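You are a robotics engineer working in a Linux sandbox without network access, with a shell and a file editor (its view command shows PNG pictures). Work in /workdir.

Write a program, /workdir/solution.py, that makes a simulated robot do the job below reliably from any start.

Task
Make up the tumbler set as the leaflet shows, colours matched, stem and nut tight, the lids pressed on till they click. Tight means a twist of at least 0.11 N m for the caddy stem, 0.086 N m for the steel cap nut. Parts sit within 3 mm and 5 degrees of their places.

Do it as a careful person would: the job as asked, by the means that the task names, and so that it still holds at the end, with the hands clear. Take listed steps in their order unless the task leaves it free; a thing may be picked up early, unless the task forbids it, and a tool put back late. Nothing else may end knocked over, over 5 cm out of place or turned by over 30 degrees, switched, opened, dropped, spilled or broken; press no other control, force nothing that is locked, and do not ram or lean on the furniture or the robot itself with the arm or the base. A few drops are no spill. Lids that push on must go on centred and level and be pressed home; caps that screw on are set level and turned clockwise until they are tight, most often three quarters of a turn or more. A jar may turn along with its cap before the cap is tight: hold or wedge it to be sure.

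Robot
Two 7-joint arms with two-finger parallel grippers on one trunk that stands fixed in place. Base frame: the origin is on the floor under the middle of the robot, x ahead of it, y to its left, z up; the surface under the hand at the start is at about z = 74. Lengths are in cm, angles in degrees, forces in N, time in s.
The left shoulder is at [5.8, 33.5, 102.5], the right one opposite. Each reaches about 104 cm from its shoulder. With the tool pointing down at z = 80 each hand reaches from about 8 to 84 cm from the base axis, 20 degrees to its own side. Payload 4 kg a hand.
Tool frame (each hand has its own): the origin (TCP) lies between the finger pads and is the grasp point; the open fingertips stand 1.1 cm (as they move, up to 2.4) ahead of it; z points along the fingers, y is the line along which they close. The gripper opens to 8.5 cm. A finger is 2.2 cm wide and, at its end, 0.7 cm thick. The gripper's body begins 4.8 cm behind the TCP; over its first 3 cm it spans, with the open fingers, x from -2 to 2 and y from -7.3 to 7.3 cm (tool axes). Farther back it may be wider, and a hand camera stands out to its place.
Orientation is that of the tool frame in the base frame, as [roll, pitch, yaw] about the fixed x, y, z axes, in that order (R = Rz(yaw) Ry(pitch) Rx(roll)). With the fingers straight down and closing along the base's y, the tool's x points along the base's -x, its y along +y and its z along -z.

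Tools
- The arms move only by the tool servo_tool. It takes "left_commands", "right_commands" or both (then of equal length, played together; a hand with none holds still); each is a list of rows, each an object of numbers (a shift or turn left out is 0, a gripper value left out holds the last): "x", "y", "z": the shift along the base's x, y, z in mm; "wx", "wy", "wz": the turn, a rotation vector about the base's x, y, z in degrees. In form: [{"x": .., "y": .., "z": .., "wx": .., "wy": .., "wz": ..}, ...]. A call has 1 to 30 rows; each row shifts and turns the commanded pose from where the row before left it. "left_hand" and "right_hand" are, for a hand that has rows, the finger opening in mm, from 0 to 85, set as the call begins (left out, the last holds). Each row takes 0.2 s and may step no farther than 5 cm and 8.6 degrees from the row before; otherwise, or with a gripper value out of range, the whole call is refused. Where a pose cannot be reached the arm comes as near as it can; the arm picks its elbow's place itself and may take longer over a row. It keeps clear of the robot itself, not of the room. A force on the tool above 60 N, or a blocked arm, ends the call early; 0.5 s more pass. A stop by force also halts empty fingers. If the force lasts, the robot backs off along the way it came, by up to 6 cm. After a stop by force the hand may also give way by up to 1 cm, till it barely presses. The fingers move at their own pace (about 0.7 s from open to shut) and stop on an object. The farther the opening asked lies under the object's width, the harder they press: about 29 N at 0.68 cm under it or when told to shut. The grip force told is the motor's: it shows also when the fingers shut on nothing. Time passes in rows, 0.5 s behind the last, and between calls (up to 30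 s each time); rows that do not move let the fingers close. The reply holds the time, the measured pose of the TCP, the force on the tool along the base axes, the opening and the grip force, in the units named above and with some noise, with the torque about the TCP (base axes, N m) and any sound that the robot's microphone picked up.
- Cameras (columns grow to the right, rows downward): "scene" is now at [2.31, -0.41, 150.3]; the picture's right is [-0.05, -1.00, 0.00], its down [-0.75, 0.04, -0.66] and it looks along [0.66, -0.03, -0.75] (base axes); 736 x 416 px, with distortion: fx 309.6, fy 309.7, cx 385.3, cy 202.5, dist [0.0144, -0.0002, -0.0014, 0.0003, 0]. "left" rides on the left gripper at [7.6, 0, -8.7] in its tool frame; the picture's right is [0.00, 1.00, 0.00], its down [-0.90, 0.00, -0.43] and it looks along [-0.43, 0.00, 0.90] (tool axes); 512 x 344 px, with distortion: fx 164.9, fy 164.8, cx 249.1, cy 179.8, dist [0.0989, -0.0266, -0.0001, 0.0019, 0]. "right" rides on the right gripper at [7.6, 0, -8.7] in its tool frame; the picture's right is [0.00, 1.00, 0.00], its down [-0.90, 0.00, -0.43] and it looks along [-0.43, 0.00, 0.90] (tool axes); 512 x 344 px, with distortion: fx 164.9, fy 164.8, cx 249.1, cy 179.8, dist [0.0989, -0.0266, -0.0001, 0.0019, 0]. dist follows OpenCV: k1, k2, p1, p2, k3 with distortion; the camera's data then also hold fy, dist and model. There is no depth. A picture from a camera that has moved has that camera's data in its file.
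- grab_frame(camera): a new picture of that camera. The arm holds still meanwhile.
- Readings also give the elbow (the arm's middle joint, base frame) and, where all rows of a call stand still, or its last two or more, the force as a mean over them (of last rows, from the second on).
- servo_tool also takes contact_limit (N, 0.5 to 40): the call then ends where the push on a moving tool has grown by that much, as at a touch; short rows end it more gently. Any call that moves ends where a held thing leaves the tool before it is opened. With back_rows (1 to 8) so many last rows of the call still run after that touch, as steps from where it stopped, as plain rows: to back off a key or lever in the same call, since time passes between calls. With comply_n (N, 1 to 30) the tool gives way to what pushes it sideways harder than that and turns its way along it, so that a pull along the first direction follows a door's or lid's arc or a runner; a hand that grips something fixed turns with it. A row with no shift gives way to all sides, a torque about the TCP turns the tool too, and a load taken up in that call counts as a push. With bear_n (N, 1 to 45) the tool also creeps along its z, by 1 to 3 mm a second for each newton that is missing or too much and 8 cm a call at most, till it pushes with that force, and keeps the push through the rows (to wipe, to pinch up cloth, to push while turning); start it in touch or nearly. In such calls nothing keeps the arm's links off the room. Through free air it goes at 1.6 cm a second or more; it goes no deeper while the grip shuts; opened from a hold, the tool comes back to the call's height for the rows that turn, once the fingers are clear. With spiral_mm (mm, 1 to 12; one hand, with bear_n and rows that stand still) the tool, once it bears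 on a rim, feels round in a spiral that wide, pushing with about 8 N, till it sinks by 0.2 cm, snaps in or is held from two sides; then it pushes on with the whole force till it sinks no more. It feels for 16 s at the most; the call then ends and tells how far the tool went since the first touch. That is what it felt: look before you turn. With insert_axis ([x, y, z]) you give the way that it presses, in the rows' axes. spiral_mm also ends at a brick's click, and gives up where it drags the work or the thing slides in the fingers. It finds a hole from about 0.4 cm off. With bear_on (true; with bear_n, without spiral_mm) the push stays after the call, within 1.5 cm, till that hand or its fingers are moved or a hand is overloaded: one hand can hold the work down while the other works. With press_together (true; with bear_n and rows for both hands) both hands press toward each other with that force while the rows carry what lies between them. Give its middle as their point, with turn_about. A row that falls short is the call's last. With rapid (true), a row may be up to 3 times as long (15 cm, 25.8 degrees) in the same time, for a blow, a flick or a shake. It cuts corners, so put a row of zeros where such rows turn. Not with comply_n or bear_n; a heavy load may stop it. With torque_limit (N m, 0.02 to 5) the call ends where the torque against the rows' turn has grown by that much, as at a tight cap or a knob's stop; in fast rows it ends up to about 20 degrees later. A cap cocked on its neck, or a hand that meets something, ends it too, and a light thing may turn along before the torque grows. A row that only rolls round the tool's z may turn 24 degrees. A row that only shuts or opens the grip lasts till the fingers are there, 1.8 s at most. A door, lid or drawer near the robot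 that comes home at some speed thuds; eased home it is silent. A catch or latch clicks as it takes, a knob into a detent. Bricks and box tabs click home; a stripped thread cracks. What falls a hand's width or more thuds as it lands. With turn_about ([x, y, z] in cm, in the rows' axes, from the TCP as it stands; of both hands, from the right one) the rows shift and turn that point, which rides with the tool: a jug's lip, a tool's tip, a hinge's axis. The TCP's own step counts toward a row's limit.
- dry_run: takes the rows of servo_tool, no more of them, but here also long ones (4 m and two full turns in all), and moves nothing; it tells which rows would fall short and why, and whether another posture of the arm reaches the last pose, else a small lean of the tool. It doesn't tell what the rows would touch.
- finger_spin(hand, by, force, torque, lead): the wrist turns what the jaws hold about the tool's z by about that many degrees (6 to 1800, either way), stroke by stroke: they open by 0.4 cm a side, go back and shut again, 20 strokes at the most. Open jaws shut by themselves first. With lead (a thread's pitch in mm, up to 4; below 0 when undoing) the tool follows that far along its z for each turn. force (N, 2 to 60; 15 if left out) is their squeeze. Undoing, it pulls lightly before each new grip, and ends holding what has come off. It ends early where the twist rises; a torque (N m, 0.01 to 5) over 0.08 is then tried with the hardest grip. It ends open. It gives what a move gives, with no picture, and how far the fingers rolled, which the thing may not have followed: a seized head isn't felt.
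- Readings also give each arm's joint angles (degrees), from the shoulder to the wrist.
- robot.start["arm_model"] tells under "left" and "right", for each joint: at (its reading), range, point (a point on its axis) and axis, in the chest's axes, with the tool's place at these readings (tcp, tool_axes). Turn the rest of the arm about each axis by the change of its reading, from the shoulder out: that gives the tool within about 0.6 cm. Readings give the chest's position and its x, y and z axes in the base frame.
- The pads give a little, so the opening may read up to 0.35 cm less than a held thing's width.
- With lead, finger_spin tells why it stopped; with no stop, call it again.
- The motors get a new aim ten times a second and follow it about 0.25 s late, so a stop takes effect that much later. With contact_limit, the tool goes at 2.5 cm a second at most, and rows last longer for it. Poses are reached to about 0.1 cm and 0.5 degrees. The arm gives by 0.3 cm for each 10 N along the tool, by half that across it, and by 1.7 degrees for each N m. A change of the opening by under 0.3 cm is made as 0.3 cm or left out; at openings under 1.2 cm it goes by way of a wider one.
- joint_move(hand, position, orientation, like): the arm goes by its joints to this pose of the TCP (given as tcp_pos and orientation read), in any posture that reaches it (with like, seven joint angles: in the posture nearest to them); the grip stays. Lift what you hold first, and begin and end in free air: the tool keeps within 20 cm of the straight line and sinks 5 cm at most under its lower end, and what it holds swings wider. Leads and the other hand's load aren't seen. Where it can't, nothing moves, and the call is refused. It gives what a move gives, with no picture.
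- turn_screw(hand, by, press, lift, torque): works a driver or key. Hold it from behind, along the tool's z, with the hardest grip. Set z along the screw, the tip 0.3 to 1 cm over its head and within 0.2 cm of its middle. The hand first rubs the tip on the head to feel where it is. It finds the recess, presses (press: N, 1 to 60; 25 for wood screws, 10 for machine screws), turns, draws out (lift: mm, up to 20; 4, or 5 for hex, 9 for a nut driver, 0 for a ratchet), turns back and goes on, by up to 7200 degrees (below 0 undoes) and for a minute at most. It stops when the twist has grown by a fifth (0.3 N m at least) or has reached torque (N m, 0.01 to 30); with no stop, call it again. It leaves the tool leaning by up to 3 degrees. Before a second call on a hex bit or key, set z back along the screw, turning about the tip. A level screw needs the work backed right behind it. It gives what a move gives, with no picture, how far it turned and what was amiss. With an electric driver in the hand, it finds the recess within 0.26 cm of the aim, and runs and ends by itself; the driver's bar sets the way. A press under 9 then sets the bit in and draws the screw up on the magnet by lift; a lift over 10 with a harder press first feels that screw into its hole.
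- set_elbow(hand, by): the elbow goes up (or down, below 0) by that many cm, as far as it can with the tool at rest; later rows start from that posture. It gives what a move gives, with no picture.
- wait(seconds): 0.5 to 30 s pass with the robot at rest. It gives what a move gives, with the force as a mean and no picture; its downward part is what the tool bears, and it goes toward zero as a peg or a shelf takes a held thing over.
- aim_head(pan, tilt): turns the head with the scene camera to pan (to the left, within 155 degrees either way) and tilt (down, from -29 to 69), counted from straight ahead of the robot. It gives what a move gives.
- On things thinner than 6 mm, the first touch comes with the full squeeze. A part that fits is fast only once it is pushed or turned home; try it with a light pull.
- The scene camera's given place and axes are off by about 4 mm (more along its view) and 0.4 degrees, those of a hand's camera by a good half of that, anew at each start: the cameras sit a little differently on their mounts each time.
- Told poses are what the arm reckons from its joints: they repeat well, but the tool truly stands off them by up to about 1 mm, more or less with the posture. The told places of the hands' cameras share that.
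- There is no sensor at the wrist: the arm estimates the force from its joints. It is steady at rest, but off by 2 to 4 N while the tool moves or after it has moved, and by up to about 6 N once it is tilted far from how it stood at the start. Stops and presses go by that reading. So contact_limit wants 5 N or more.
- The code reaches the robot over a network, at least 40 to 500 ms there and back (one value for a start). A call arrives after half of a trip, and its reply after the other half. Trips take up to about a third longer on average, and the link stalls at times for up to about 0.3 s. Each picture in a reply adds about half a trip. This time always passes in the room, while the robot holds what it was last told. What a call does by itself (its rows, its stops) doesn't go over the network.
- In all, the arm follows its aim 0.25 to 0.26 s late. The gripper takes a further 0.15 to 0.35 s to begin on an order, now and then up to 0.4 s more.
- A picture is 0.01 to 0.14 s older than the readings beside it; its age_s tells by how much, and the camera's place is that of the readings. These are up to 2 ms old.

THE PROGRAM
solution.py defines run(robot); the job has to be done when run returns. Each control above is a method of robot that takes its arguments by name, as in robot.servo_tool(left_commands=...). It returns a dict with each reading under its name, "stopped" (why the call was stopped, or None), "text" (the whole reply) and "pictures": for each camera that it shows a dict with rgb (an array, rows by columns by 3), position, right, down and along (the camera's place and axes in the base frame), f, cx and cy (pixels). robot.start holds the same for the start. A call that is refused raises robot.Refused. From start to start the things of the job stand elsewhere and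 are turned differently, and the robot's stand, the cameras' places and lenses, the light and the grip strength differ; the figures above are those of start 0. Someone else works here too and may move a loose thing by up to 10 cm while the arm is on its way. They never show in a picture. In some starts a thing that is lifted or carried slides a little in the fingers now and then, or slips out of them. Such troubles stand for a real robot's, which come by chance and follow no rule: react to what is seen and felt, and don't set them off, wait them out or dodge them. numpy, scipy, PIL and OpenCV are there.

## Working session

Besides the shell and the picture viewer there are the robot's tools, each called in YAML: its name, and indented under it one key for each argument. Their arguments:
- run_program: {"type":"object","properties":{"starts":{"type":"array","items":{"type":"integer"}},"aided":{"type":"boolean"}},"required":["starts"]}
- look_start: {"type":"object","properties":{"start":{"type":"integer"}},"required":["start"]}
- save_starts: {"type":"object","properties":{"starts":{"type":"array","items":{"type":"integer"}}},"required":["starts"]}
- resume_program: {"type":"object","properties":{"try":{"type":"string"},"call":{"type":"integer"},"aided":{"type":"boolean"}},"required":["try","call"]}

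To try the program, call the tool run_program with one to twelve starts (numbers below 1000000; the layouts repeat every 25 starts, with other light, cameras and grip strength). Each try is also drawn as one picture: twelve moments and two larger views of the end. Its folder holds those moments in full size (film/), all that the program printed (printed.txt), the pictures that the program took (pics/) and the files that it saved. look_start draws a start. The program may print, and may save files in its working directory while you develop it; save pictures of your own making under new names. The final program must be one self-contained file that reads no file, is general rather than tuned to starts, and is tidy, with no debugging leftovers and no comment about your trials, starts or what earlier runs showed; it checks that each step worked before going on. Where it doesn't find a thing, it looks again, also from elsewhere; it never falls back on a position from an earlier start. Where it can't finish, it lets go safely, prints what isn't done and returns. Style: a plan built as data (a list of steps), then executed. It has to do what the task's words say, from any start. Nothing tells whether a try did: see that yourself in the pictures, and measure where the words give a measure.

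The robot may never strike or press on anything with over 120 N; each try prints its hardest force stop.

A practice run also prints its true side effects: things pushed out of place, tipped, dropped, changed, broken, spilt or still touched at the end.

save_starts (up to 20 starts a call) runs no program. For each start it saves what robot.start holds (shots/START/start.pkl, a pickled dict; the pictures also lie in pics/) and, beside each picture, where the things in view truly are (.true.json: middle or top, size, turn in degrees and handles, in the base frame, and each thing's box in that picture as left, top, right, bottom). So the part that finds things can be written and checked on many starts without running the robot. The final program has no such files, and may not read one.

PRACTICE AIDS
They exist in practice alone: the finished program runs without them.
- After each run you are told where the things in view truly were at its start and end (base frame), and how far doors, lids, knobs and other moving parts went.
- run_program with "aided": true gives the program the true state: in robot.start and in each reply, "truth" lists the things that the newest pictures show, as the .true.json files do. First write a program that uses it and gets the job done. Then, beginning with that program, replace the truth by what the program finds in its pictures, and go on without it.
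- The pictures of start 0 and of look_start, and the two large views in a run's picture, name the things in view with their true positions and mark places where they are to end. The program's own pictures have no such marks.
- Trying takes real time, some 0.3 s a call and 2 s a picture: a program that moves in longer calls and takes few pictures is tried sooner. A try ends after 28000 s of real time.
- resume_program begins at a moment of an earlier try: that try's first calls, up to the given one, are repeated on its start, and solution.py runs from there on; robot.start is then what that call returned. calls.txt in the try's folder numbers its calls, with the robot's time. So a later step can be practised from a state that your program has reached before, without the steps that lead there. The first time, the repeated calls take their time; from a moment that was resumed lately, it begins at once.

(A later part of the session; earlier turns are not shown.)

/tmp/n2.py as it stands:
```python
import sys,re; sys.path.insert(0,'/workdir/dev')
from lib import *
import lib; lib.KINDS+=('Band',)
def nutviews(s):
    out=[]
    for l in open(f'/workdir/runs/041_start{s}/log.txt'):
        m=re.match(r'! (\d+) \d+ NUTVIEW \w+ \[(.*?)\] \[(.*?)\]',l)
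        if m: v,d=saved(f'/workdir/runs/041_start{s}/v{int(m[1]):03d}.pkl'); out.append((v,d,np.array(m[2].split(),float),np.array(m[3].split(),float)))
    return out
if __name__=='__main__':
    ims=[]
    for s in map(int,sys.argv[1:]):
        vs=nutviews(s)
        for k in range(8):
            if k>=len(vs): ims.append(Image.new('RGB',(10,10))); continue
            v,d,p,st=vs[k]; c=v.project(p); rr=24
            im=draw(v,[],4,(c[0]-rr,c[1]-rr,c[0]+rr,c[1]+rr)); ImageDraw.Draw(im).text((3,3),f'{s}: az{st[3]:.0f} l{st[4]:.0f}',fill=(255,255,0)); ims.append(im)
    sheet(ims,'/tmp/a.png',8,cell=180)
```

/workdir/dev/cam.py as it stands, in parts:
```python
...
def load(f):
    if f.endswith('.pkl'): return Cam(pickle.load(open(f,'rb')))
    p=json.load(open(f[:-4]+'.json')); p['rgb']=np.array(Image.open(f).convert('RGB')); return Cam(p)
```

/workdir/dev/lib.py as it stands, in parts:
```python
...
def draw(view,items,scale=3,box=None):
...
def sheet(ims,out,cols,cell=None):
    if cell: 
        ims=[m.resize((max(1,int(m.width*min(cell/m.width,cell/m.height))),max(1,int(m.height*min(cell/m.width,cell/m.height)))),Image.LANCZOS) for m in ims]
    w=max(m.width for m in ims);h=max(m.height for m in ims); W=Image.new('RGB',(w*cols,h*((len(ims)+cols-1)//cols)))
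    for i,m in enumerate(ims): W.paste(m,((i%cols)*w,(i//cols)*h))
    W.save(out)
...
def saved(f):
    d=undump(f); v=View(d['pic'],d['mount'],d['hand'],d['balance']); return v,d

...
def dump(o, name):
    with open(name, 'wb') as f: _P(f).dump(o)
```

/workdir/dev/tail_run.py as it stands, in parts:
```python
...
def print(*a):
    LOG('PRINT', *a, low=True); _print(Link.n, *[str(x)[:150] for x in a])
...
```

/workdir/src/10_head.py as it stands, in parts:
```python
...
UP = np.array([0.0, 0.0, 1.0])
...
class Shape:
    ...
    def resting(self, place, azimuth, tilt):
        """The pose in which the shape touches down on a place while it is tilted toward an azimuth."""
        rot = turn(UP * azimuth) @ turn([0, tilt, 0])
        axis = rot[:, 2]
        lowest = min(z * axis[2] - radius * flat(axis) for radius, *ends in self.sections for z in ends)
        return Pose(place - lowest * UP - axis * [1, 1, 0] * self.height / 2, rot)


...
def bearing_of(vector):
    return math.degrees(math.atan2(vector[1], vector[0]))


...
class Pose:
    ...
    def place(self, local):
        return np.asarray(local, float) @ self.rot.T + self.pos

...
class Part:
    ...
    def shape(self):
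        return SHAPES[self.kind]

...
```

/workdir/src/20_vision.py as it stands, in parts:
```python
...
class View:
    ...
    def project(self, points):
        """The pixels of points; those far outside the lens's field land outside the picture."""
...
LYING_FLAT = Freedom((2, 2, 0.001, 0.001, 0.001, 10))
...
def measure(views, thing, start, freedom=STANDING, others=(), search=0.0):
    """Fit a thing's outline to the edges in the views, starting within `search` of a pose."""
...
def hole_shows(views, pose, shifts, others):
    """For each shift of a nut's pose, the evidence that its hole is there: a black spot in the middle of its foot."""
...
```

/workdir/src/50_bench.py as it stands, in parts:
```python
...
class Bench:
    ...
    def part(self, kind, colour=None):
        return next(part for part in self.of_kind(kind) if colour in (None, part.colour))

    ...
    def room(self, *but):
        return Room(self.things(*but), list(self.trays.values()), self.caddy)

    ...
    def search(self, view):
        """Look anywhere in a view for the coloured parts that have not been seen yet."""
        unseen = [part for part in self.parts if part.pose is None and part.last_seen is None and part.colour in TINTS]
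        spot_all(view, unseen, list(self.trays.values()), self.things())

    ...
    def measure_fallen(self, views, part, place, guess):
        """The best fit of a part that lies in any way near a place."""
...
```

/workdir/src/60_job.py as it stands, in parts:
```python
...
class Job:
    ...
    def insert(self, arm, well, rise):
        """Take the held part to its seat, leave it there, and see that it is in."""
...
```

View /tmp/n1.png

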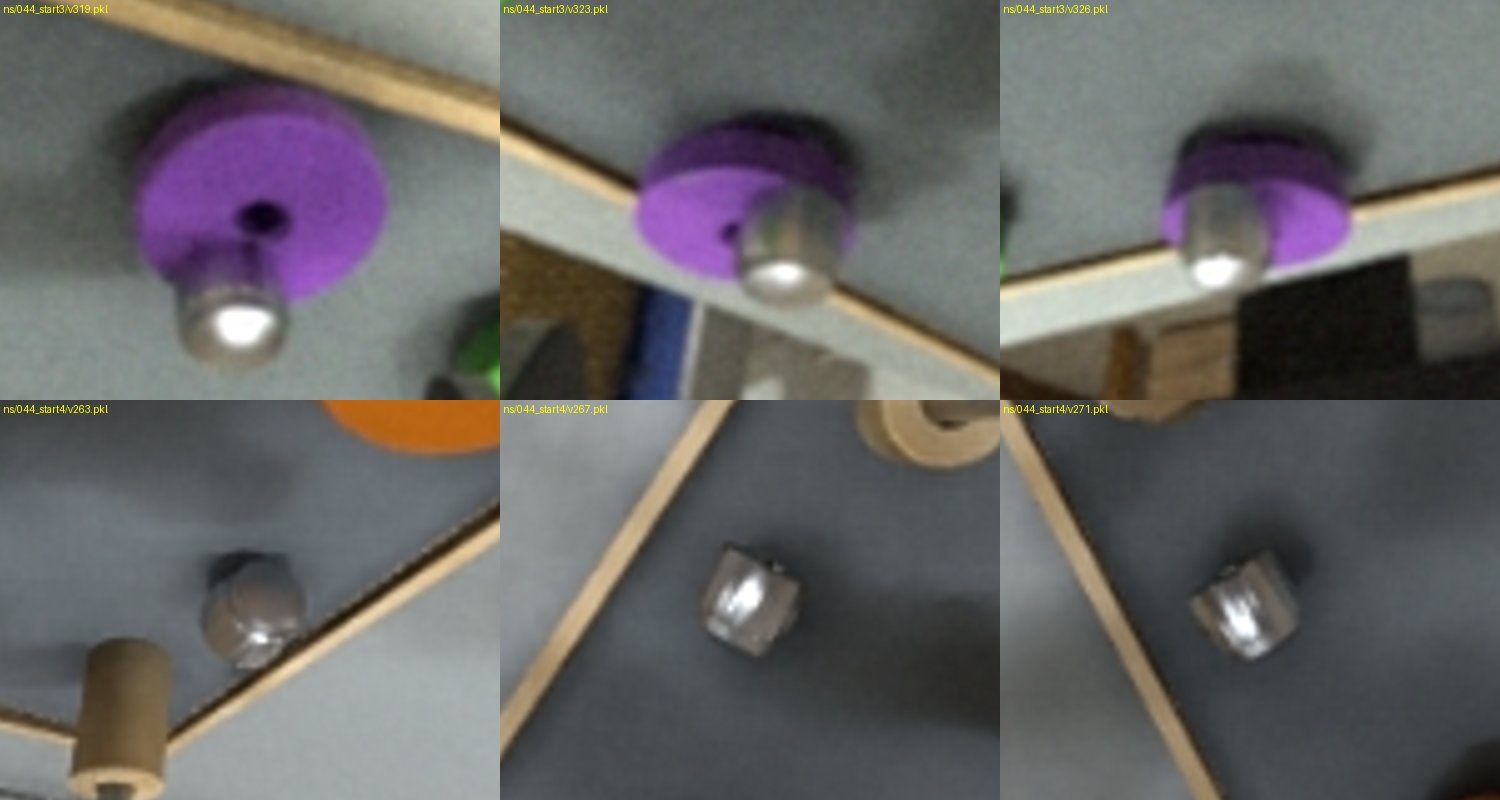

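```bash
cd /workdir; sed -n 95,290p src/10_head.py; cat dev/t_nut.py; grep -n "   nut" runs/044_start4/log.txt | head -40
```

```text
    """A step did not work out; it may be tried again."""


def turn(vector):
    """The rotation matrix of a rotation vector in degrees."""
    return Rotation.from_rotvec(vector, degrees=True).as_matrix()


def unit(vector):
    return vector / np.maximum(np.linalg.norm(vector, axis=-1, keepdims=True), 1e-9)


def angle_between(first, second):
    return math.degrees(math.acos(min(max(unit(first) @ unit(second), -1), 1)))


def bearing_of(vector):
    return math.degrees(math.atan2(vector[1], vector[0]))


def wrap(angle):
    return (angle + 180.0) % 360.0 - 180.0


def flat(vector):
    """The horizontal length of a vector, or of each of many."""
    return np.linalg.norm(np.asarray(vector)[..., :2], axis=-1)


def ring(count):
    """Horizontal unit vectors spread evenly round a circle."""
    angles = (np.arange(count) + 0.5) * 2 * math.pi / count
    return np.stack([np.cos(angles), np.sin(angles), np.zeros(count)], axis=1)


def grid(*axes):
    return np.stack(np.meshgrid(*axes, indexing="ij"), axis=-1).reshape(-1, len(axes))


def steps(half, step):
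    """Evenly spaced values from about -half to half, zero among them."""
    count = int(round(half / step))
    return np.arange(-count, count + 1) * step


def tip_reach(width):
    """How far the fingertips stand ahead of the TCP at an opening."""
    return 1.1 + 0.94 * (math.sqrt(5.715 ** 2 - (width / 2 - 0.5) ** 2) - 4.31)


def hand_boxes(width):
    """The gripper at an opening, as boxes (lower corner, upper corner) in the tool frame."""
    half, tip = width / 2, tip_reach(width)
    finger = [((-1.1, half, tip - 1.5), (1.1, half + 0.8, tip)),
              ((-1.1, half, tip - 3.8), (1.1, half + 1.2, tip - 1.5)),
              ((-1.8, half - 0.2, tip - 5.2), (1.8, half + 3.2, tip - 3.8)),
              ((-2.0, max(half - 1.6, 0), -7.8), (2.0, min(half + 4.4, 7.3), tip - 5.2))]
    mirrored = [((lo[0], -hi[1], lo[2]), (hi[0], -lo[1], hi[2])) for lo, hi in finger]
    body = [((-2.0, -3.6, -7.8), (2.0, 3.6, -4.8)),
            ((-2.0, -7.3, -10.3), (2.0, 7.3, -6.8)),
            ((-5.9, -2.3, -12.2), (-3.0, 2.3, -8.3)),
            ((-3.8, -2.2, -22.0), (3.8, 2.2, -10.2)),
            ((-2.2, -3.8, -22.0), (2.2, 3.8, -10.2)),
            ((-4.8, -6.0, -36.0), (4.8, 6.0, -21.0)),
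            ((3.0, -4.7, -17.5), (8.5, 4.7, -13.5)),
            ((5.7, -2.3, -11.8), (10.4, 2.3, -7.8))]
    return np.array(finger + mirrored + body, float)


def hand_corners(width):
    return hand_boxes(width)[:, grid([0, 1], [0, 1], [0, 1]), [0, 1, 2]].reshape(-1, 3)


@dataclass
class Pose:
    pos: np.ndarray
    rot: np.ndarray = field(default_factory=lambda: np.eye(3))

    @property
    def axis(self):
        return self.rot[:, 2]

    @property
    def tilt(self):
        return angle_between(self.axis, UP)

    @property
    def yaw(self):
        return bearing_of(self.rot[:, 0])

    def tilt_toward(self, azimuth):
        return math.degrees(math.atan2(self.axis @ turn(UP * azimuth)[:, 0], self.axis[2]))

    def place(self, local):
        return np.asarray(local, float) @ self.rot.T + self.pos

    def local(self, points):
        return (np.asarray(points, float) - self.pos) @ self.rot

    def inverse(self):
        return Pose(-self.pos @ self.rot, self.rot.T)

    def shifted(self, by):
        return Pose(self.pos + by, self.rot)

    def __matmul__(self, other):
        return Pose(self.place(other.pos), self.rot @ other.rot)


@dataclass(eq=False)
class Part:
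    """A round part; its pose has the origin in the middle of its foot and z along its axis.

    In a grip, `squash` is the share of its width that is left along its y. It is taken to stand upright unless it has
    been `studied` from several sides. On a thread, it has been `turned` by so many degrees.
    """
    kind: str
    colour: str
    pose: Pose = None
    last_seen: np.ndarray = None
    squash: float = 1.0
    studied: bool = False
    turned: float = 0.0
    clicked: bool = False

    @property
    def shape(self):
        return SHAPES[self.kind]

    @property
    def name(self):
        return f"{self.colour} {self.kind}" if self.colour in COLOURS else self.kind

    @property
    def middle(self):
        return self.pose.place(UP * self.shape.height / 2)

    @property
    def flipped(self):
        """Its pose, end for end."""
        return self.pose @ Pose(UP * self.shape.height, turn([180, 0, 0]))

    def lose(self):
        self.last_seen, self.pose, self.squash, self.studied = self.middle, None, 1.0, False

    def outline(self, eye):
        """Points on the edges that may show from the eye, and their tangents, in the part's frame."""
        points, tangents = [], []
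        for radius, height in self.shape.circles:
            spokes = ring(max(12, int(radius * 24)))
            points.append(spokes * radius + UP * height)
            tangents.append(np.cross(UP, spokes))
        bearing = math.atan2(eye[1], eye[0])
        for radius, bottom, top in self.shape.sections:
            if flat(eye) > 1.2 * radius and top - bottom > 0.5:
                heights = np.arange(bottom + 0.2, top - 0.1, 0.3)[:, None]
                for side in (-1, 1):
                    angle = bearing + side * math.acos(radius / flat(eye))
                    points.append(radius * np.array([math.cos(angle), math.sin(angle), 0]) + UP * heights)
                    tangents.append(UP + 0 * heights)
        points, tangents = np.concatenate(points), np.concatenate(tangents)
        shown = ~self.blocks(points, eye, -0.07)
        return points[shown] * [1, self.squash, 1], tangents[shown] * [1, self.squash, 1]

    def hulls(self, margin):
        """Sets of points whose convex hulls make up the part."""
        return [self.pose.place(np.concatenate([ring(16) * (radius + margin) + UP * z for z in (bottom, top)]))
                for radius, bottom, top in self.shape.sections]

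    def skin(self):
        """Points spread over the part's surface, as if it were solid."""
        points = [ring(max(3, int(radius * 8))) * radius + UP * z for radius, bottom, top in self.shape.sections
                  for z in np.linspace(bottom, top, int((top - bottom) / 0.9) + 2)]
        for radius, *ends in self.shape.sections:
            points += [np.vstack([ring(int(radius) * 4) * radius * 0.55, 0 * UP]) + UP * z for z in ends]
        return self.pose.place(np.concatenate(points))

    def blocks(self, points, eye, margin):
        """Which of the points (in the part's frame) the part hides from the eye."""
        rays = eye - points
        rise = np.where(abs(rays[:, 2]) < 1e-6, 1e-6, rays[:, 2])
        nearest = -np.sum(points[:, :2] * rays[:, :2], axis=1) / np.maximum(flat(rays) ** 2, 1e-9)
        hidden = np.zeros(len(points), bool)
        for radius, bottom, top in self.shape.sections:
            ends = (np.array([[bottom - margin], [top + margin]]) - points[:, 2]) / rise
            first, last = np.maximum(ends.min(axis=0), 0), np.minimum(ends.max(axis=0), 1)
            closest = points + np.minimum(np.maximum(nearest, first), last)[:, None] * rays
            hidden |= (first < last) & (flat(closest) < radius + margin)
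        if self.shape.bore and eye[2] > self.shape.height:
            mouth = points + rays * ((self.shape.height - points[:, 2]) / rise)[:, None]
            hidden &= (flat(points) > self.shape.bore) | (flat(mouth) > self.shape.bore - 0.1) | (points[:, 2] < 0.3)
        return hidden


@dataclass(eq=False)
class Caddy:
import sys,re; sys.path.insert(0,'/workdir/dev')
from lib import *
import lib; lib.KINDS+=('Band',)
ims=[]
for d in sorted(glob.glob('/workdir/runs/037_start*')):
    ns=[int(re.search(r'(\d+) \d+ load nut',l)[1]) for l in open(d+'/log.txt') if 'load nut' in l][:2]
    for n in ns:
        v,s=saved(f'{d}/v{n:03d}.pkl'); p=s['load']; c=v.project(p.middle)
        im=draw(v,[(p,p.pose,[])],4,(c[0]-24,c[1]-24,c[0]+24,c[1]+24)); ImageDraw.Draw(im).text((2,2),f'{d[-2:]}:{n}',fill=(255,255,0)); ims.append(im)
sheet(ims,'/tmp/a.png',6)
339:  271 459    nut [ 69.2  -16.71  75.4 ] [0. 0. 1.] 0.55 119 0.55
340:  271 459    nut [ 68.81 -16.88  75.53] [-0.76 -0.65  0.  ] 0.4 149 0.4
341:  271 459    nut [ 69.14 -16.68  75.53] [-1.   -0.05  0.  ] 0.51 149 0.51
342:  271 459    nut [ 68.93 -16.87  75.53] [-0.49 -0.87  0.  ] 0.39 148 0.39
343:  271 459    nut [ 69.79 -14.98  75.53] [-0.08 -1.   -0.  ] 0.43 133 0.43
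344:  271 459    nut [ 68.96 -16.75  75.53] [-0.92 -0.38  0.  ] 0.36 148 0.36
345:  271 459    nut [ 69.03 -14.95  75.53] [ 0.13 -0.99  0.  ] 0.44 126 0.44
346:  271 459    nut [ 68.82 -16.4   75.53] [-0.93  0.38  0.  ] 0.4 149 0.4
347:  271 459    nut [ 68.84 -16.18  75.53] [-0.84  0.54 -0.  ] 0.36 149 0.36
348:  271 459    nut [ 68.51 -17.19  75.53] [0.53 0.85 0.  ] 0.25 138 0.35
349:  271 459    nut [ 68.6  -15.32  75.53] [-0.44  0.9   0.  ] 0.41 162 0.38
350:  271 459    nut [ 69.28 -16.78  75.53] [ 0.35 -0.94  0.  ] 0.55 134 0.55
386:  301 516    nut [ 69.16 -16.81  75.4 ] [ 0. -0.  1.] 0.55 119 0.55
387:  301 516    nut [ 68.73 -16.9   75.53] [-0.76 -0.65 -0.  ] 0.42 149 0.42
388:  301 516    nut [ 69.11 -16.75  75.53] [-1.   -0.09  0.  ] 0.52 149 0.52
389:  301 516    nut [ 69.03 -16.89  75.53] [-0.93 -0.36  0.  ] 0.41 148 0.41
390:  301 516    nut [ 68.8  -17.    75.53] [-0.64 -0.77  0.  ] 0.41 150 0.41
391:  301 516    nut [ 70.11 -15.02  75.53] [-0.08 -1.   -0.  ] 0.45 134 0.45
392:  301 516    nut [ 68.7  -16.38  75.53] [-0.88  0.47 -0.  ] 0.39 149 0.39
393:  301 516    nut [ 68.69 -16.38  75.53] [-0.8  0.6  0. ] 0.4 147 0.4
394:  301 516    nut [ 69.19 -14.99  75.53] [ 0.11 -0.99 -0.  ] 0.38 129 0.38
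395:  301 516    nut [ 68.54 -15.38  75.53] [-0.44  0.9   0.  ] 0.4 163 0.37
396:  301 516    nut [ 68.43 -17.35  75.53] [ 0.48  0.88 -0.  ] 0.29 140 0.38
397:  301 516    nut [ 69.82 -16.63  75.69] [-0.47  0.   -0.88] 0.43 152 0.47
431:  329 571    nut [ 69.07 -16.84  75.4 ] [ 0. -0.  1.] 0.51 119 0.51
432:  329 571    nut [ 68.75 -16.99  75.53] [-0.78 -0.62  0.  ] 0.35 149 0.35
433:  329 571    nut [ 68.76 -17.01  75.53] [-0.48 -0.88  0.  ] 0.38 149 0.38
434:  329 571    nut [ 69.06 -16.84  75.53] [-0.97 -0.24  0.  ] 0.54 148 0.54
435:  329 571    nut [ 70.16 -15.03  75.53] [-0.08 -1.   -0.  ] 0.45 135 0.45
436:  329 571    nut [ 69.04 -16.82  75.53] [-0.99 -0.1   0.  ] 0.52 149 0.52
437:  329 571    nut [ 68.99 -15.06  75.53] [ 0.12 -0.99  0.  ] 0.43 129 0.43
438:  329 571    nut [ 68.65 -16.39  75.53] [-0.91  0.42  0.  ] 0.38 149 0.38
439:  329 571    nut [ 68.72 -16.32  75.53] [-0.81  0.59  0.  ] 0.34 146 0.34
440:  329 571    nut [ 69.18 -16.9   75.53] [ 0.43 -0.9  -0.  ] 0.49 143 0.49
441:  329 571    nut [ 68.35 -17.38  75.53] [ 0.43  0.9  -0.  ] 0.32 141 0.39
442:  329 571    nut [ 69.2  -16.94  75.53] [-0.44  0.9   0.  ] 0.48 158 0.48
456:  341 598    nut [ 74.99 -15.34  75.53] [-0.09 -1.    0.  ] 0.54 164 0.54
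457:  341 598    nut [ 73.8  -17.55  75.4 ] [0. 0. 1.] 0.0 3 0.0
458:  341 598    nut [ 74.   -17.84  75.53] [ 0.77 -0.64 -0.  ] 0.67 9 0.1
459:  341 598    nut [ 75.58 -15.44  75.53] [ 0.09  1.   -0.  ] 0.41 129 0.41
```

```bash
cd /workdir; sed -n 1,94p src/10_head.py; ls /tmp/*.py | tr '\n' ' '; grep -l "measure_nut" /tmp/*.py dev/*.py
```

```text
"""Make up the tumbler set: stem, grip, nut, boots, tumblers, lids and straws, in the leaflet's order.

Lengths are in cm, angles in degrees, forces in N; places are in the base frame unless said otherwise.
"""
import math
from copy import copy
from dataclasses import dataclass, field, replace
from functools import cache
from itertools import islice, permutations, product

import cv2
import numpy as np
from scipy.ndimage import binary_erosion, binary_fill_holes, gaussian_filter1d
from scipy.sparse.csgraph import dijkstra
from scipy.spatial import KDTree
from scipy.spatial.transform import Rotation

# ----------------------------------------------------------------------------------------------
# What the kit and the robot measure
# ----------------------------------------------------------------------------------------------

TABLE = 74.0
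TABLE_FRONT, LEAFLET_FRONT, TABLE_HALF = 45.0, 83.5, 60.0
TRAY_FLOOR = TABLE + 0.6
TRAY_RIM = TABLE + 1.25
TRAY_HALF = np.array([15.2, 14.2])
CADDY_TOP = TABLE + 2.2
CADDY_HALF = 8.5
WELLS = 4.4 * np.array([[1, 1, 0], [1, -1, 0], [-1, -1, 0], [-1, 1, 0]])
WELL_RADIUS, WELL_DEPTH, RING_RADIUS = 2.55, 1.0, 3.17
STUD_HEIGHT = 1.1
STRAW_TIP = 12.9  # how far the middle of a straw's white tip is from its foot
COLOURS = ("purple", "green", "orange", "teal")
UP = np.array([0.0, 0.0, 1.0])


@dataclass(frozen=True)
class Shape:
    """A round part: its sections (radius, bottom, top) and the circles (radius, height) that show as edges.

    `bore` is the inner radius of a cup that is shallow enough for its floor to show; `lying` is its tilt on its side.
    """
    sections: tuple
    circles: tuple = ()
    bore: float = 0.0
    lying: float = 90.0

    @property
    def radius(self):
        return max(section[0] for section in self.sections)

    @property
    def height(self):
        return self.sections[-1][2]

    @property
    def slender(self):
        return self.height > 8 * self.radius

    def resting(self, place, azimuth, tilt):
        """The pose in which the shape touches down on a place while it is tilted toward an azimuth."""
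        rot = turn(UP * azimuth) @ turn([0, tilt, 0])
        axis = rot[:, 2]
        lowest = min(z * axis[2] - radius * flat(axis) for radius, *ends in self.sections for z in ends)
        return Pose(place - lowest * UP - axis * [1, 1, 0] * self.height / 2, rot)


SHAPES = {
    "stem": Shape(((0.88, 0, 15.0), (0.25, 15.0, 17.9)), ((0.88, 0), (0.88, 15.0), (0.22, 17.9))),
    "grip": Shape(((2.2, 0, 1.8),), ((0.33, 0), (2.2, 0.06), (2.19, 1.78), (0.33, 1.78))),
    "nut": Shape(((0.93, 0, 1.25), (0.8, 1.25, 1.65), (0.35, 1.65, 1.88)), ((0.3, 0), (0.95, 0), (0.81, 1.65))),
    "boot": Shape(((2.5, 0, 2.6),), ((2.5, 0.26), (2.48, 2.57), (2.13, 2.57), (2.12, 0.4)), bore=2.13),
    "tumbler": Shape(((2.1, 0, 9.5),), ((2.1, 0.3), (1.79, 9.47))),
    "lid": Shape(((1.75, 0, 0.7), (2.2, 0.7, 1.7)),
                 ((0.42, 0), (1.72, 0.03), (2.2, 0.83), (2.17, 1.68), (0.42, 1.68))),
    "straw": Shape(((0.4, 0, 11.6), (0.6, 11.6, 14.2)), ((0.4, 0), (0.6, 11.6), (0.6, 14.2), (0.3, 14.2)), lying=89.0),
    "holder": Shape(((1.1, 0, 3.4),), ((1.1, 0), (1.1, 3.4))),
    "pin": Shape(((0.35, 0, 1.1),)),
}
CUPS = ("boot", "tumbler")
SNUG = ("boot", "tumbler", "lid")  # once fitted, these have so little play that they tell where the caddy is

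# Hue, saturation and brightness (as a multiple of the table's) after white balance.
TINTS = {
    "purple": ((255, 305), (0.22, 2), (0.2, 9)),
    "green": ((78, 135), (0.22, 2), (0.2, 9)),
    "teal": ((158, 198), (0.24, 2), (0.2, 9)),
    "orange": ((12, 35), (0.56, 2), (0.3, 9)),
    "brown": ((8, 29), (0.28, 0.7), (0.25, 1.45)),
    "wood": ((29, 52), (0.26, 0.8), (0.5, 9)),
}


class Trouble(Exception):
/tmp/c1.py /tmp/c2.py /tmp/c2b.py /tmp/c3.py /tmp/d1.py /tmp/d2.py /tmp/d3.py /tmp/dbg.py /tmp/e1.py /tmp/e2.py /tmp/e3.py /tmp/e4.py /tmp/e5.py /tmp/e6.py /tmp/e7.py /tmp/ed1.py /tmp/ed2.py /tmp/ed3.py /tmp/ed4.py /tmp/ik.py /tmp/j.py /tmp/k1.py /tmp/k2.py /tmp/k3.py /tmp/n.py /tmp/n1.py /tmp/n2.py /tmp/n3.py /tmp/p1.py /tmp/p2.py /tmp/p3.py /tmp/p4.py /tmp/s1.py /tmp/s2.py /tmp/s3.py /tmp/s5.py /tmp/s6.py /tmp/s7.py /tmp/s8.py /tmp/s9.py /tmp/straw_new.py /tmp/t.py /tmp/t3.py /tmp/t4.py /tmp/ed1.py
/tmp/n3.py
/tmp/p1.py
```

```bash
cd /workdir; cat /tmp/n3.py | head -70; cat dev/e_nut.py; for r in runs/04[0-4]_start* runs/039_start*; do n=$(grep -c "study nut" $r/log.txt); [ $n -gt 0 ] && echo -n "$r:$n "; done
```

```text
import sys,re,os; sys.path.insert(0,'/workdir/dev'); sys.path.insert(0,'/tmp')
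from lib import *
from n2 import nutviews
def cases():
    P={1:(62.8,-19.6),2:(62.8,-8.8),3:(53.6,-5.6),5:(60,8),6:(54,-34.8),7:(55.6,-23.2),8:(56.8,14.8),10:(58,9.2),13:(58.4,12.8),14:(61.6,-14.8)}
    for s,p in P.items():
        vs=nutviews(s); b=vs[0][1]['bench']
        for tag,sel in (('a',(0,2,4)),('b',(5,6,7))):
            yield f'{s}{tag}',[vs[k][0] for k in sel],b,np.r_[p,75.25]
    for r,ns,pl in (('039_start21',(293,297,301),(61,-4.7)),('039_start21',(350,354,358),(61,-4.7)),('039_start21',(368,372,376),(61,-4.7))):
        vs=[saved(f'/workdir/runs/{r}/v{n}.pkl') for n in ns]; yield r[-2:]+str(ns[0]),[v for v,_ in vs],vs[0][1]['bench'],np.r_[pl,75.25]
ims=[]
for name,views,b,place in cases():
    p=b.part('nut'); p.pose=None; room=b.room(); t=time.time()
    places=grid(steps(2.1,.15),steps(2.1,.15),[0])+place; places[:,2]=room.floor(places)
    fit=measure_nut(views,p,places,room.things); p.pose=fit.pose
    print(name,p.middle,round(p.pose.tilt),round(bearing_of(p.pose.axis)),round(fit.support,2),fit.points,round(time.time()-t,1),flush=True)
    for v in views:
        c=v.project(p.middle); r=18; im=draw(v,[(p,p.pose,room.things)],4,(c[0]-r,c[1]-r,c[0]+r,c[1]+r)); ImageDraw.Draw(im).text((3,3),name,fill=(255,255,0)); ims.append(im)
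sheet(ims,'/tmp/b.png',12,cell=115)

def drop(job, kind, well, how, rnd):
    """dev only: take a part and let it fall."""
    b = job.bench; part = job.part_for(kind, well); fitting = FITTINGS[kind]; seat = job.seat(kind, well); rise = fitting.depth + HOVER
    arm = job.fetch(part, seat, rise); room = b.room(part)
    for k in range(200):
        tilt, height = rnd.uniform(-8, 8) * (how != 'seat'), rnd.uniform(3, 16)
        if how == 'seat':
            place = seat + np.r_[rnd.normal(0, 0.45, 2), 0]; height = fitting.depth + rnd.uniform(0.4, 1.5)
        elif how == 'caddy':
            place = b.caddy.pose.place(np.r_[rnd.uniform(-9.5, 9.5, 2), 0]); height = rnd.uniform(3.2, 6) + (9 if kind in ('grip', 'nut', 'lid') else 0)
            if flat(place - b.caddy.pose.pos) < 5: continue
        else:
            place = np.array([rnd.uniform(54, 70), b.caddy.pose.pos[1] + rnd.uniform(-32, 32), 0]); place[2] = room.floor(place[None])[0]
            rim = min(flat(t.place(square_outline(TRAY_HALF, 0.8)) - place).min() for t in b.trays.values())
            if place[2] > 76 or flat(room.points[room.points[:, 2] > 75.4] - place).min() < 5.5: continue
            if how == 'rim' and not 0.6 < rim < 1.8: continue
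            if how == 'side':
                tilt, height = -rnd.uniform(*((15, 35) if part.shape.slender else (45, 75))), rnd.uniform(1.5, 4)
                if place[2] < 74.3 or rim < 4: continue
        stances = [Stance.holding(arm.hold, part.shape.resting(place, az, tilt), az).raised(height) for az in rnd.permutation(np.arange(0, 360, 15))]
        stances = [s for s in stances if arm.chain.ease(s) > 1 and room.gap(arm.hand, s) > 0.35 and min(room.hand_gap(s, fitting.diameter + SLACK)) > 0.5]
        if stances and job.way(arm, stances, 0):
            job.go(arm, stances); break
    else:
        return LOG('no drop', low=True)
    part.pose = arm.pose @ arm.hold; arm.load = None
    LOG('DROP', part.name, how, part.middle, round(part.pose.tilt), round(height, 1), low=True)
    part.lose(); arm.jaws(fitting.diameter + SLACK); arm.stay(8); job.recover()

def run(robot):
    job, plan = Job(robot), make_plan(); rnd = np.random.default_rng(5 + int(100 * robot.start['left_tcp_pos'][0]))
    if not carry_out(job, plan[0]): return
    nut = job.bench.part('nut')
    def views(place, tag):
        arm = job.arm_for(place)
        for lean, ahead, sides in ((25, 5, (0, 60, 120, -60, -120)), (0, 5, (0, 120, -120))):
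            for side in sides:
                try:
                    st = [Stance.aimed(place, ahead + more, 180 + side * arm.chain.outward + sw, l) for more in (0, 2, 5) for l in (lean, lean - 12) for sw in (0, 15, -15)]
                    st = [s for s in st if arm.chain.ease(s) > 1.5 and abs(arm.chain.roll(s)) < 150 and job.bench.room().gap(arm.hand, s) > 1.0]
                    s = job.go(arm, st); arm.jaws(OPEN) if arm.width < 8 else 0; arm.look(); LOG('NUTVIEW', tag, place, s.values, low=True)
                except Trouble as e: LOG('no view', e, low=True)
    drop(job, 'nut', None, rnd.choice(['flat', 'flat', 'side', 'caddy', 'caddy', 'rim']), rnd)
    for view in job.lookouts(nut):
        job.bench.spot_nut(view); LOG('SPOT', nut.pose and nut.pose.pos, list(islice(patches(view, replace(nut, pose=None), [t for t in job.bench.coloured() if t is not nut]), 3)), low=True)
        if nut.pose: break
    place = nut.pose.pos if nut.pose else nut.last_seen * [1, 1, 0] + UP * 75
    nut.pose = None
    views(place + UP * 0.8, 'dropped')
runs/043_start12:15 runs/043_start14:2 runs/043_start20:10 runs/043_start21:1 runs/043_start22:3 runs/044_start0:1 runs/044_start1:3 runs/044_start2:2 runs/044_start3:12 runs/044_start4:4 runs/044_start5:1 runs/044_start6:2 runs/044_start7:2 runs/039_start21:3 
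```

```bash
cd /workdir; export OMP_NUM_THREADS=1; cat > /tmp/n4.py <<'E'
import sys; sys.path.insert(0,'/workdir/dev')
from lib import *
ims=[]
fs=[f'runs/044_start4/v{n}.pkl' for n in (263,267,271)]
vs=[saved(f) for f in fs]; views=[v for v,_ in vs]; b=vs[0][1]['bench']; p=b.part('nut'); p.pose=None; room=b.room()
c=np.array([69.1,-16.8,74.6]); best=[]
for az in range(0,360,10):
    pose=p.shape.resting(c,az,90)
    f=measure(views,p,pose,replace(LYING_FLAT,pivot=UP*.94),room.things,search=0.4); best.append(f); print(az,f.pose.place(UP*.94),round(bearing_of(f.pose.axis)),round(f.support,2),f.points, hole_shows(views,f.pose,np.zeros((1,3)),room.things))
best.sort(key=lambda f:-f.support)
for f in (None,best[0]):
  for v in views:
    u=v.project(c+UP*.9); box=(u[0]-20,u[1]-20,u[0]+20,u[1]+20)
    ims.append(draw(v,[(p,f.pose,[])] if f else [],10,box))
sheet(ims,'/tmp/n1.png',3)
for v in views: print(v.eye)
E
python /tmp/n4.py
```

```text
0 [ 69.36 -16.52  75.53] -1 0.5 129 [-0.15]
10 [ 69.42 -16.94  75.53] 12 0.45 129 [-0.15]
20 [ 69.46 -16.85  75.53] 16 0.46 129 [-0.15]
30 [ 69.52 -16.7   75.53] 27 0.42 131 [-0.15]
40 [ 68.91 -16.81  75.53] 41 0.29 132 [-0.15]
50 [ 69.1  -16.62  75.53] 46 0.44 138 [-0.15]
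60 [ 69.14 -16.59  75.53] 56 0.37 147 [-0.15]
70 [ 69.22 -16.53  75.53] 80 0.56 146 [-0.13]
80 [ 69.21 -16.53  75.53] 82 0.55 148 [-0.12]
90 [ 69.23 -16.53  75.53] 90 0.51 148 [-0.1]
100 [ 69.2  -16.57  75.53] 99 0.48 151 [-0.06]
110 [ 69.17 -16.64  75.53] 107 0.5 154 [0.]
120 [ 69.19 -16.64  75.53] 116 0.47 160 [0.]
130 [ 68.74 -16.83  75.53] 127 0.43 150 [0.]
140 [ 68.79 -16.91  75.53] 137 0.42 146 [0.]
150 [ 68.8  -16.91  75.53] 144 0.4 149 [0.]
160 [ 68.71 -16.37  75.53] 159 0.44 149 [0.]
170 [ 69.04 -16.56  75.53] 176 0.45 148 [0.]
180 [ 69.05 -16.66  75.53] -176 0.48 149 [0.]
190 [ 69.09 -16.69  75.53] -172 0.56 149 [0.]
200 [ 68.78 -16.79  75.53] -159 0.43 148 [0.]
210 [ 68.8  -16.95  75.53] -149 0.36 148 [0.]
220 [ 68.7  -16.97  75.53] -139 0.4 149 [0.]
230 [ 68.77 -16.95  75.53] -133 0.38 149 [0.]
240 [ 68.87 -17.    75.53] -121 0.43 152 [0.]
250 [ 69.   -17.12  75.53] -105 0.42 142 [0.]
260 [ 68.95 -17.08  75.53] -94 0.38 138 [0.]
270 [ 69.04 -16.99  75.53] -88 0.53 135 [0.]
280 [ 69.27 -16.92  75.53] -74 0.55 130 [0.]
290 [ 69.28 -16.92  75.53] -73 0.52 130 [0.]
300 [ 68.95 -17.04  75.53] -58 0.44 148 [0.]
310 [ 69.49 -16.63  75.53] -51 0.42 143 [0.]
320 [ 68.93 -17.09  75.53] -43 0.28 137 [-0.05]
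330 [ 69.02 -17.15  75.53] -32 0.37 134 [-0.09]
340 [ 69.48 -16.63  75.53] -14 0.5 130 [-0.15]
350 [ 69.41 -16.56  75.53] -6 0.46 129 [-0.15]
[ 56.21 -24.13  85.22]
[ 71.86 -15.08  91.93]
[ 71.84 -18.49  91.94]
```

View /tmp/n1.png

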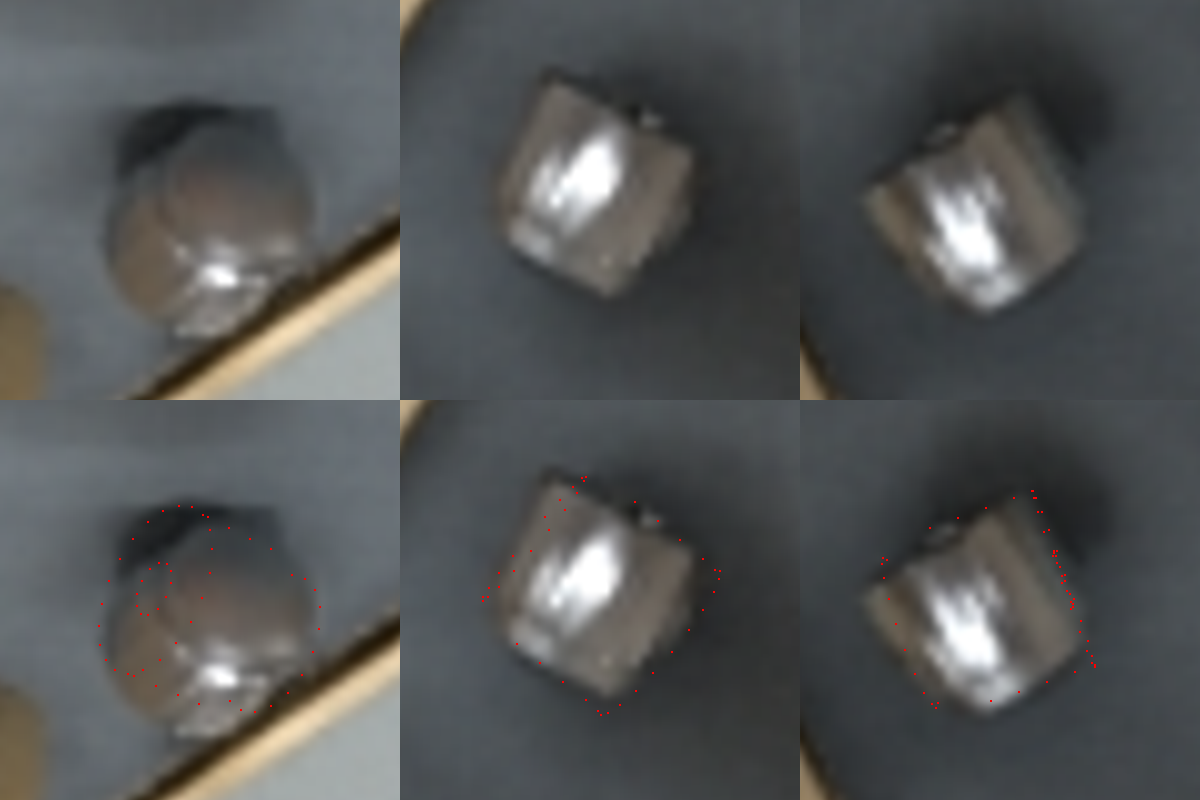

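```bash
cd /workdir; export OMP_NUM_THREADS=1; cat /tmp/n2.py | head -20; cat > dev/t_nut_data.py <<'E'
"""all saved nut studies: cases() yields (name, views, bench, place)"""
import sys,re,os; sys.path.insert(0,'/workdir/dev')
from lib import *
def nutviews(s):
    d=f'/workdir/runs/041_start{s}'
    ns=[int(l.split()[1]) for l in open(d+'/log.txt') if 'NUTVIEW' in l]
    return [saved(f'{d}/v{n:03d}.pkl') for n in ns]
def study(run,n,k=3):
    fs=[f for f in sorted(glob.glob(f'/workdir/runs/{run}/v*.pkl'),key=lambda f:int(re.search(r'v(\d+)\.pkl',f)[1])) if int(re.search(r'v(\d+)\.pkl',f)[1])<=n][-k:]
    vs=[saved(f) for f in fs]; return [v for v,_ in vs],vs[0][1]['bench']
def cases():
    P={1:(62.8,-19.6),2:(62.8,-8.8),3:(53.6,-5.6),5:(60,8),6:(54,-34.8),7:(55.6,-23.2),8:(56.8,14.8),10:(58,9.2),13:(58.4,12.8),14:(61.6,-14.8)}
    for s,p in P.items():
        vs=nutviews(s); b=vs[0][1]['bench']
        for tag,sel in (('a',(0,2,4)),('b',(5,6,7))):
            yield f'{s}{tag}',[vs[k][0] for k in sel],b,np.r_[p,75.25]
    for r,n,pl in (('039_start21',301,(61,-4.7)),('039_start21',358,(61,-4.7)),('044_start4',271,(68.8,-16.8)),('044_start4',329,(68.8,-16.8)),('044_start3',326,(54.4,-27.2))):
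        yield (r[1:3]+'_'+r.split('t')[-1]+'_'+str(n),*study(r,n),np.r_[pl,75.25])
E
for r in runs/04[34]_start*; do grep -H "study nut" $r/log.txt | cut -c1-150 | sed 's/runs.//;s/.log.txt:!//' | awk '$(NF-2)>0.5'; done
```

```text
import sys,re; sys.path.insert(0,'/workdir/dev')
from lib import *
import lib; lib.KINDS+=('Band',)
def nutviews(s):
    out=[]
    for l in open(f'/workdir/runs/041_start{s}/log.txt'):
        m=re.match(r'! (\d+) \d+ NUTVIEW \w+ \[(.*?)\] \[(.*?)\]',l)
        if m: v,d=saved(f'/workdir/runs/041_start{s}/v{int(m[1]):03d}.pkl'); out.append((v,d,np.array(m[2].split(),float),np.array(m[3].split(),float)))
    return out
if __name__=='__main__':
    ims=[]
    for s in map(int,sys.argv[1:]):
        vs=nutviews(s)
        for k in range(8):
            if k>=len(vs): ims.append(Image.new('RGB',(10,10))); continue
            v,d,p,st=vs[k]; c=v.project(p); rr=24
            im=draw(v,[],4,(c[0]-rr,c[1]-rr,c[0]+rr,c[1]+rr)); ImageDraw.Draw(im).text((3,3),f'{s}: az{st[3]:.0f} l{st[4]:.0f}',fill=(255,255,0)); ims.append(im)
    sheet(ims,'/tmp/a.png',8,cell=180)
043_start12 375 672 study nut [ 75.6  -20.    75.25] [ 75.55 -18.15  75.6 ] [ 0.42  0.02 -0.91] 0.73 26 3
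043_start12 390 705 study nut [ 74.4  -25.2   75.25] [ 75.51 -23.13  75.53] [-0.17  0.98 -0.  ] 1.0 5 3
043_start12 476 914 study nut [58.4  -2.   75.25] [57.73 -1.14 77.13] [-0.58 -0.81  0.  ] 0.58 43 3
043_start12 537 1063 study nut [58.4  -2.   75.25] [57.89 -0.85 77.13] [ 0.69 -0.73  0.  ] 0.57 49 3
043_start14 262 491 study nut [ 70.4  -19.2   75.25] [ 71.38 -19.35  74.93] [ 0.94 -0.33 -0.  ] 0.57 145 3
043_start14 299 574 study nut [ 54.4  -49.2   75.25] [ 53.94 -48.41  75.54] [-0. -0.  1.] 0.79 121 3
043_start20 333 650 study nut [ 72.8  -24.    75.25] [ 73.97 -22.08  75.54] [ 0. -0.  1.] 0.64 14 3
043_start20 432 914 study nut [ 75.2  -20.    75.25] [ 74.28 -19.87  75.53] [-0.07 -1.    0.  ] 0.57 165 3
043_start20 449 958 study nut [ 75.2  -20.    75.25] [ 74.12 -19.87  75.53] [-0.07 -1.    0.  ] 0.6 165 3
043_start21 270 478 study nut [ 64.8  -16.8   75.25] [ 65.04 -16.87  75.54] [-0. -0.  1.] 0.74 121 3
043_start22 315 542 study nut [ 72.8  -27.2   75.25] [ 74.32 -25.5   75.53] [-0.27  0.96  0.  ] 0.72 64 3
043_start22 327 574 study nut [ 76.   -23.2   75.25] [ 74.32 -23.25  75.53] [ 0.02 -1.   -0.  ] 0.7 132 3
043_start22 364 663 study nut [ 75.6  -22.8   75.25] [ 73.94 -23.27  75.53] [ 0.03 -1.    0.  ] 0.61 119 3
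044_start0 259 399 study nut [ 67.6  -20.4   75.25] [ 68.36 -20.52  75.54] [-0. -0.  1.] 0.75 121 3
044_start1 269 455 study nut [ 67.6  -22.4   75.25] [ 68.09 -22.41  75.54] [-0.  0.  1.] 0.82 119 3
044_start1 306 538 study nut [71.2   0.   75.25] [71.59  0.02 74.93] [-0.53 -0.85 -0.  ] 0.76 128 3
044_start1 342 621 study nut [ 59.2  -17.6   75.25] [ 59.17 -17.15  75.54] [0. 0. 1.] 0.89 122 3
044_start2 295 531 study nut [ 54.4  -19.2   75.25] [ 54.4  -18.85  75.53] [-0.03  1.    0.  ] 0.55 130 3
044_start2 333 620 study nut [ 52.   -20.4   75.25] [ 51.66 -20.27  75.54] [0. 0. 1.] 0.69 123 3
044_start3 326 590 study nut [ 54.4  -27.2   75.25] [ 52.21 -25.29  75.69] [ 0.46  0.1  -0.88] 0.61 66 3
044_start3 346 634 study nut [ 56.4  -19.6   75.25] [ 56.56 -17.49  75.53] [-0.8  -0.59 -0.  ] 0.55 53 3
044_start3 399 752 study nut [ 56.4  -19.6   75.25] [ 56.54 -17.41  75.53] [-0.8 -0.6 -0. ] 0.53 51 3
044_start3 448 859 study nut [ 54.4  -27.2   75.25] [ 52.11 -25.22  75.66] [ 0.48  0.03 -0.88] 0.52 63 3
044_start3 460 887 study nut [ 56.4  -19.6   75.25] [ 56.6  -17.47  75.53] [-0.82 -0.57  0.  ] 0.54 59 3
044_start4 271 459 study nut [ 68.8  -16.8   75.25] [ 69.2  -16.71  75.54] [0. 0. 1.] 0.55 119 3
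044_start4 301 516 study nut [ 68.8  -16.8   75.25] [ 69.16 -16.81  75.54] [ 0. -0.  1.] 0.55 119 3
044_start4 329 571 study nut [ 68.8  -16.8   75.25] [ 68.92 -16.88  75.53] [-0.97 -0.24  0.  ] 0.54 148 3
044_start4 341 598 study nut [ 75.6  -15.6   75.25] [ 75.57 -15.52  75.53] [-0.06 -1.    0.  ] 0.55 165 3
044_start5 266 451 study nut [ 58.8  -17.6   75.25] [ 59.03 -18.02  75.54] [-0.  0.  1.] 0.72 112 3
044_start6 322 492 study nut [ 59.6  -14.8   75.25] [ 59.74 -14.68  74.93] [ 0.24  0.97 -0.  ] 0.73 146 3
044_start6 359 574 study nut [50.8   9.6  75.25] [50.58  9.84 74.94] [-0.  0.  1.] 0.83 122 3
044_start7 254 411 study nut [ 70.   -30.4   75.25] [ 70.53 -30.47  75.54] [-0. -0.  1.] 0.7 120 3
044_start7 285 483 study nut [65.2   0.   75.25] [66.02  0.09 74.94] [-0.  0.  1.] 0.79 123 3
```

```bash
cd /workdir; export OMP_NUM_THREADS=1; sed -i "s/('044_start3',326,(54.4,-27.2))):/('044_start3',326,(54.4,-27.2)),('043_start14',262,(70.4,-19.2)),('043_start14',299,(54.4,-49.2)),('043_start21',270,(64.8,-16.8)),('043_start22',327,(76,-23.2)),('044_start0',259,(67.6,-20.4)),('044_start1',306,(71.2,0)),('044_start1',342,(59.2,-17.6)),('044_start2',295,(54.4,-19.2)),('044_start2',333,(52,-20.4)),('044_start5',266,(58.8,-17.6)),('044_start6',322,(59.6,-14.8)),('044_start7',254,(70,-30.4))):/" dev/t_nut_data.py
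cat > /tmp/n5.py <<'E'
import sys; sys.path.insert(0,'/workdir/dev')
from t_nut_data import *
out={}
for name,views,b,place in cases():
    p=b.part('nut'); p.pose=None
    fit=b.measure_fallen(views,p,place,None); out[name]=fit.pose.pos,fit.pose.rot
    print(name,fit.pose.place(UP*.94),round(fit.pose.tilt),round(bearing_of(fit.pose.axis)),round(fit.support,2),fit.points,flush=True)
pickle.dump(out,open('/tmp/nut_old.pkl','wb'))
E
python /tmp/n5.py
```

```text
1a [ 63.02 -19.1   75.54] 0 171 0.79 122
1b [ 63.   -19.13  75.54] 0 -170 0.71 120
2a [62.56 -8.9  76.15] 179 -97 0.84 114
2b [62.55 -8.83 76.19] 177 125 0.92 116
3a [53.44 -5.36 76.21] 151 122 0.76 116
3b [53.47 -5.41 76.18] 154 123 0.81 116
5a [60.23  7.83 74.94] 0 -57 0.82 95
5b [60.25  7.8  74.94] 0 88 0.73 108
6a [ 53.81 -34.22  75.54] 0 165 0.83 122
6b [ 53.83 -34.25  75.54] 0 179 0.78 121
7a [ 57.47 -22.52  74.93] 90 -92 0.38 112
7b [ 57.49 -21.61  74.93] 90 -77 0.4 128
8a [56.9  15.29 75.54] 0 21 0.86 87
8b [56.88 15.3  75.54] 0 171 0.77 111
10a [57.95  9.78 74.93] 90 -109 0.65 121
10b [57.96  9.8  74.93] 90 -101 0.51 136
13a [58.55 12.99 74.94] 0 85 0.76 121
13b [58.36 13.58 74.94] 0 -45 0.52 120
14a [ 61.75 -14.61  76.13] 90 -99 0.7 64
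14b [ 61.77 -14.63  76.13] 90 -100 0.79 67
39_21_301 [61.   -4.84 74.95] 153 -104 0.62 155
39_21_358 [60.89 -4.77 74.95] 154 -125 0.68 153
44_4_271 [ 69.2  -16.71  75.54] 0 10 0.55 119
44_4_329 [ 68.92 -16.88  75.53] 90 -166 0.54 148
44_3_326 [ 52.21 -25.29  75.69] 152 12 0.61 66
43_14_262 [ 71.38 -19.35  74.93] 90 -19 0.57 145
43_14_299 [ 53.94 -48.41  75.54] 0 -123 0.79 121
43_21_270 [ 65.04 -16.87  75.54] 0 -125 0.74 121
43_22_327 [ 74.32 -23.25  75.53] 90 -89 0.7 132
44_0_259 [ 68.36 -20.52  75.54] 0 -125 0.75 121
44_1_306 [71.59  0.02 74.93] 90 -122 0.76 128
44_1_342 [ 59.17 -17.15  75.54] 0 47 0.89 122
44_2_295 [ 54.4  -18.85  75.53] 90 91 0.55 130
44_2_333 [ 51.66 -20.27  75.54] 0 55 0.69 123
44_5_266 [ 59.03 -18.02  75.54] 0 161 0.72 112
44_6_322 [ 59.74 -14.68  74.93] 90 76 0.73 146
44_7_254 [ 70.53 -30.47  75.54] 0 -171 0.7 120
```

```bash
cd /workdir; export OMP_NUM_THREADS=1; cat > /tmp/n6.py <<'E'
import sys; sys.path.insert(0,'/workdir/dev')
from t_nut_data import *
old=pickle.load(open('/tmp/nut_old.pkl','rb')); ims=[]
for name,views,b,place in cases():
    if name not in sys.argv[1:]: continue
    p=b.part('nut'); p.pose=Pose(*old[name])
    for v in views:
        c=v.project(p.middle); r=max(np.linalg.norm(v.project(p.middle+1.7*v.pose.rot[:,k])-c) for k in (0,1))
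        im=draw(v,[(p,p.pose,[])],8,(c[0]-r,c[1]-r,c[0]+r,c[1]+r)).resize((250,250),Image.LANCZOS); ImageDraw.Draw(im).text((3,3),name,fill=(255,255,0)); ims.append(im)
sheet(ims,'/tmp/n1.png',6)
E
python /tmp/n6.py 10a 10b 44_1_306 44_6_322 43_14_262 44_2_295 44_1_342 1a
```

```text
(no output)
```

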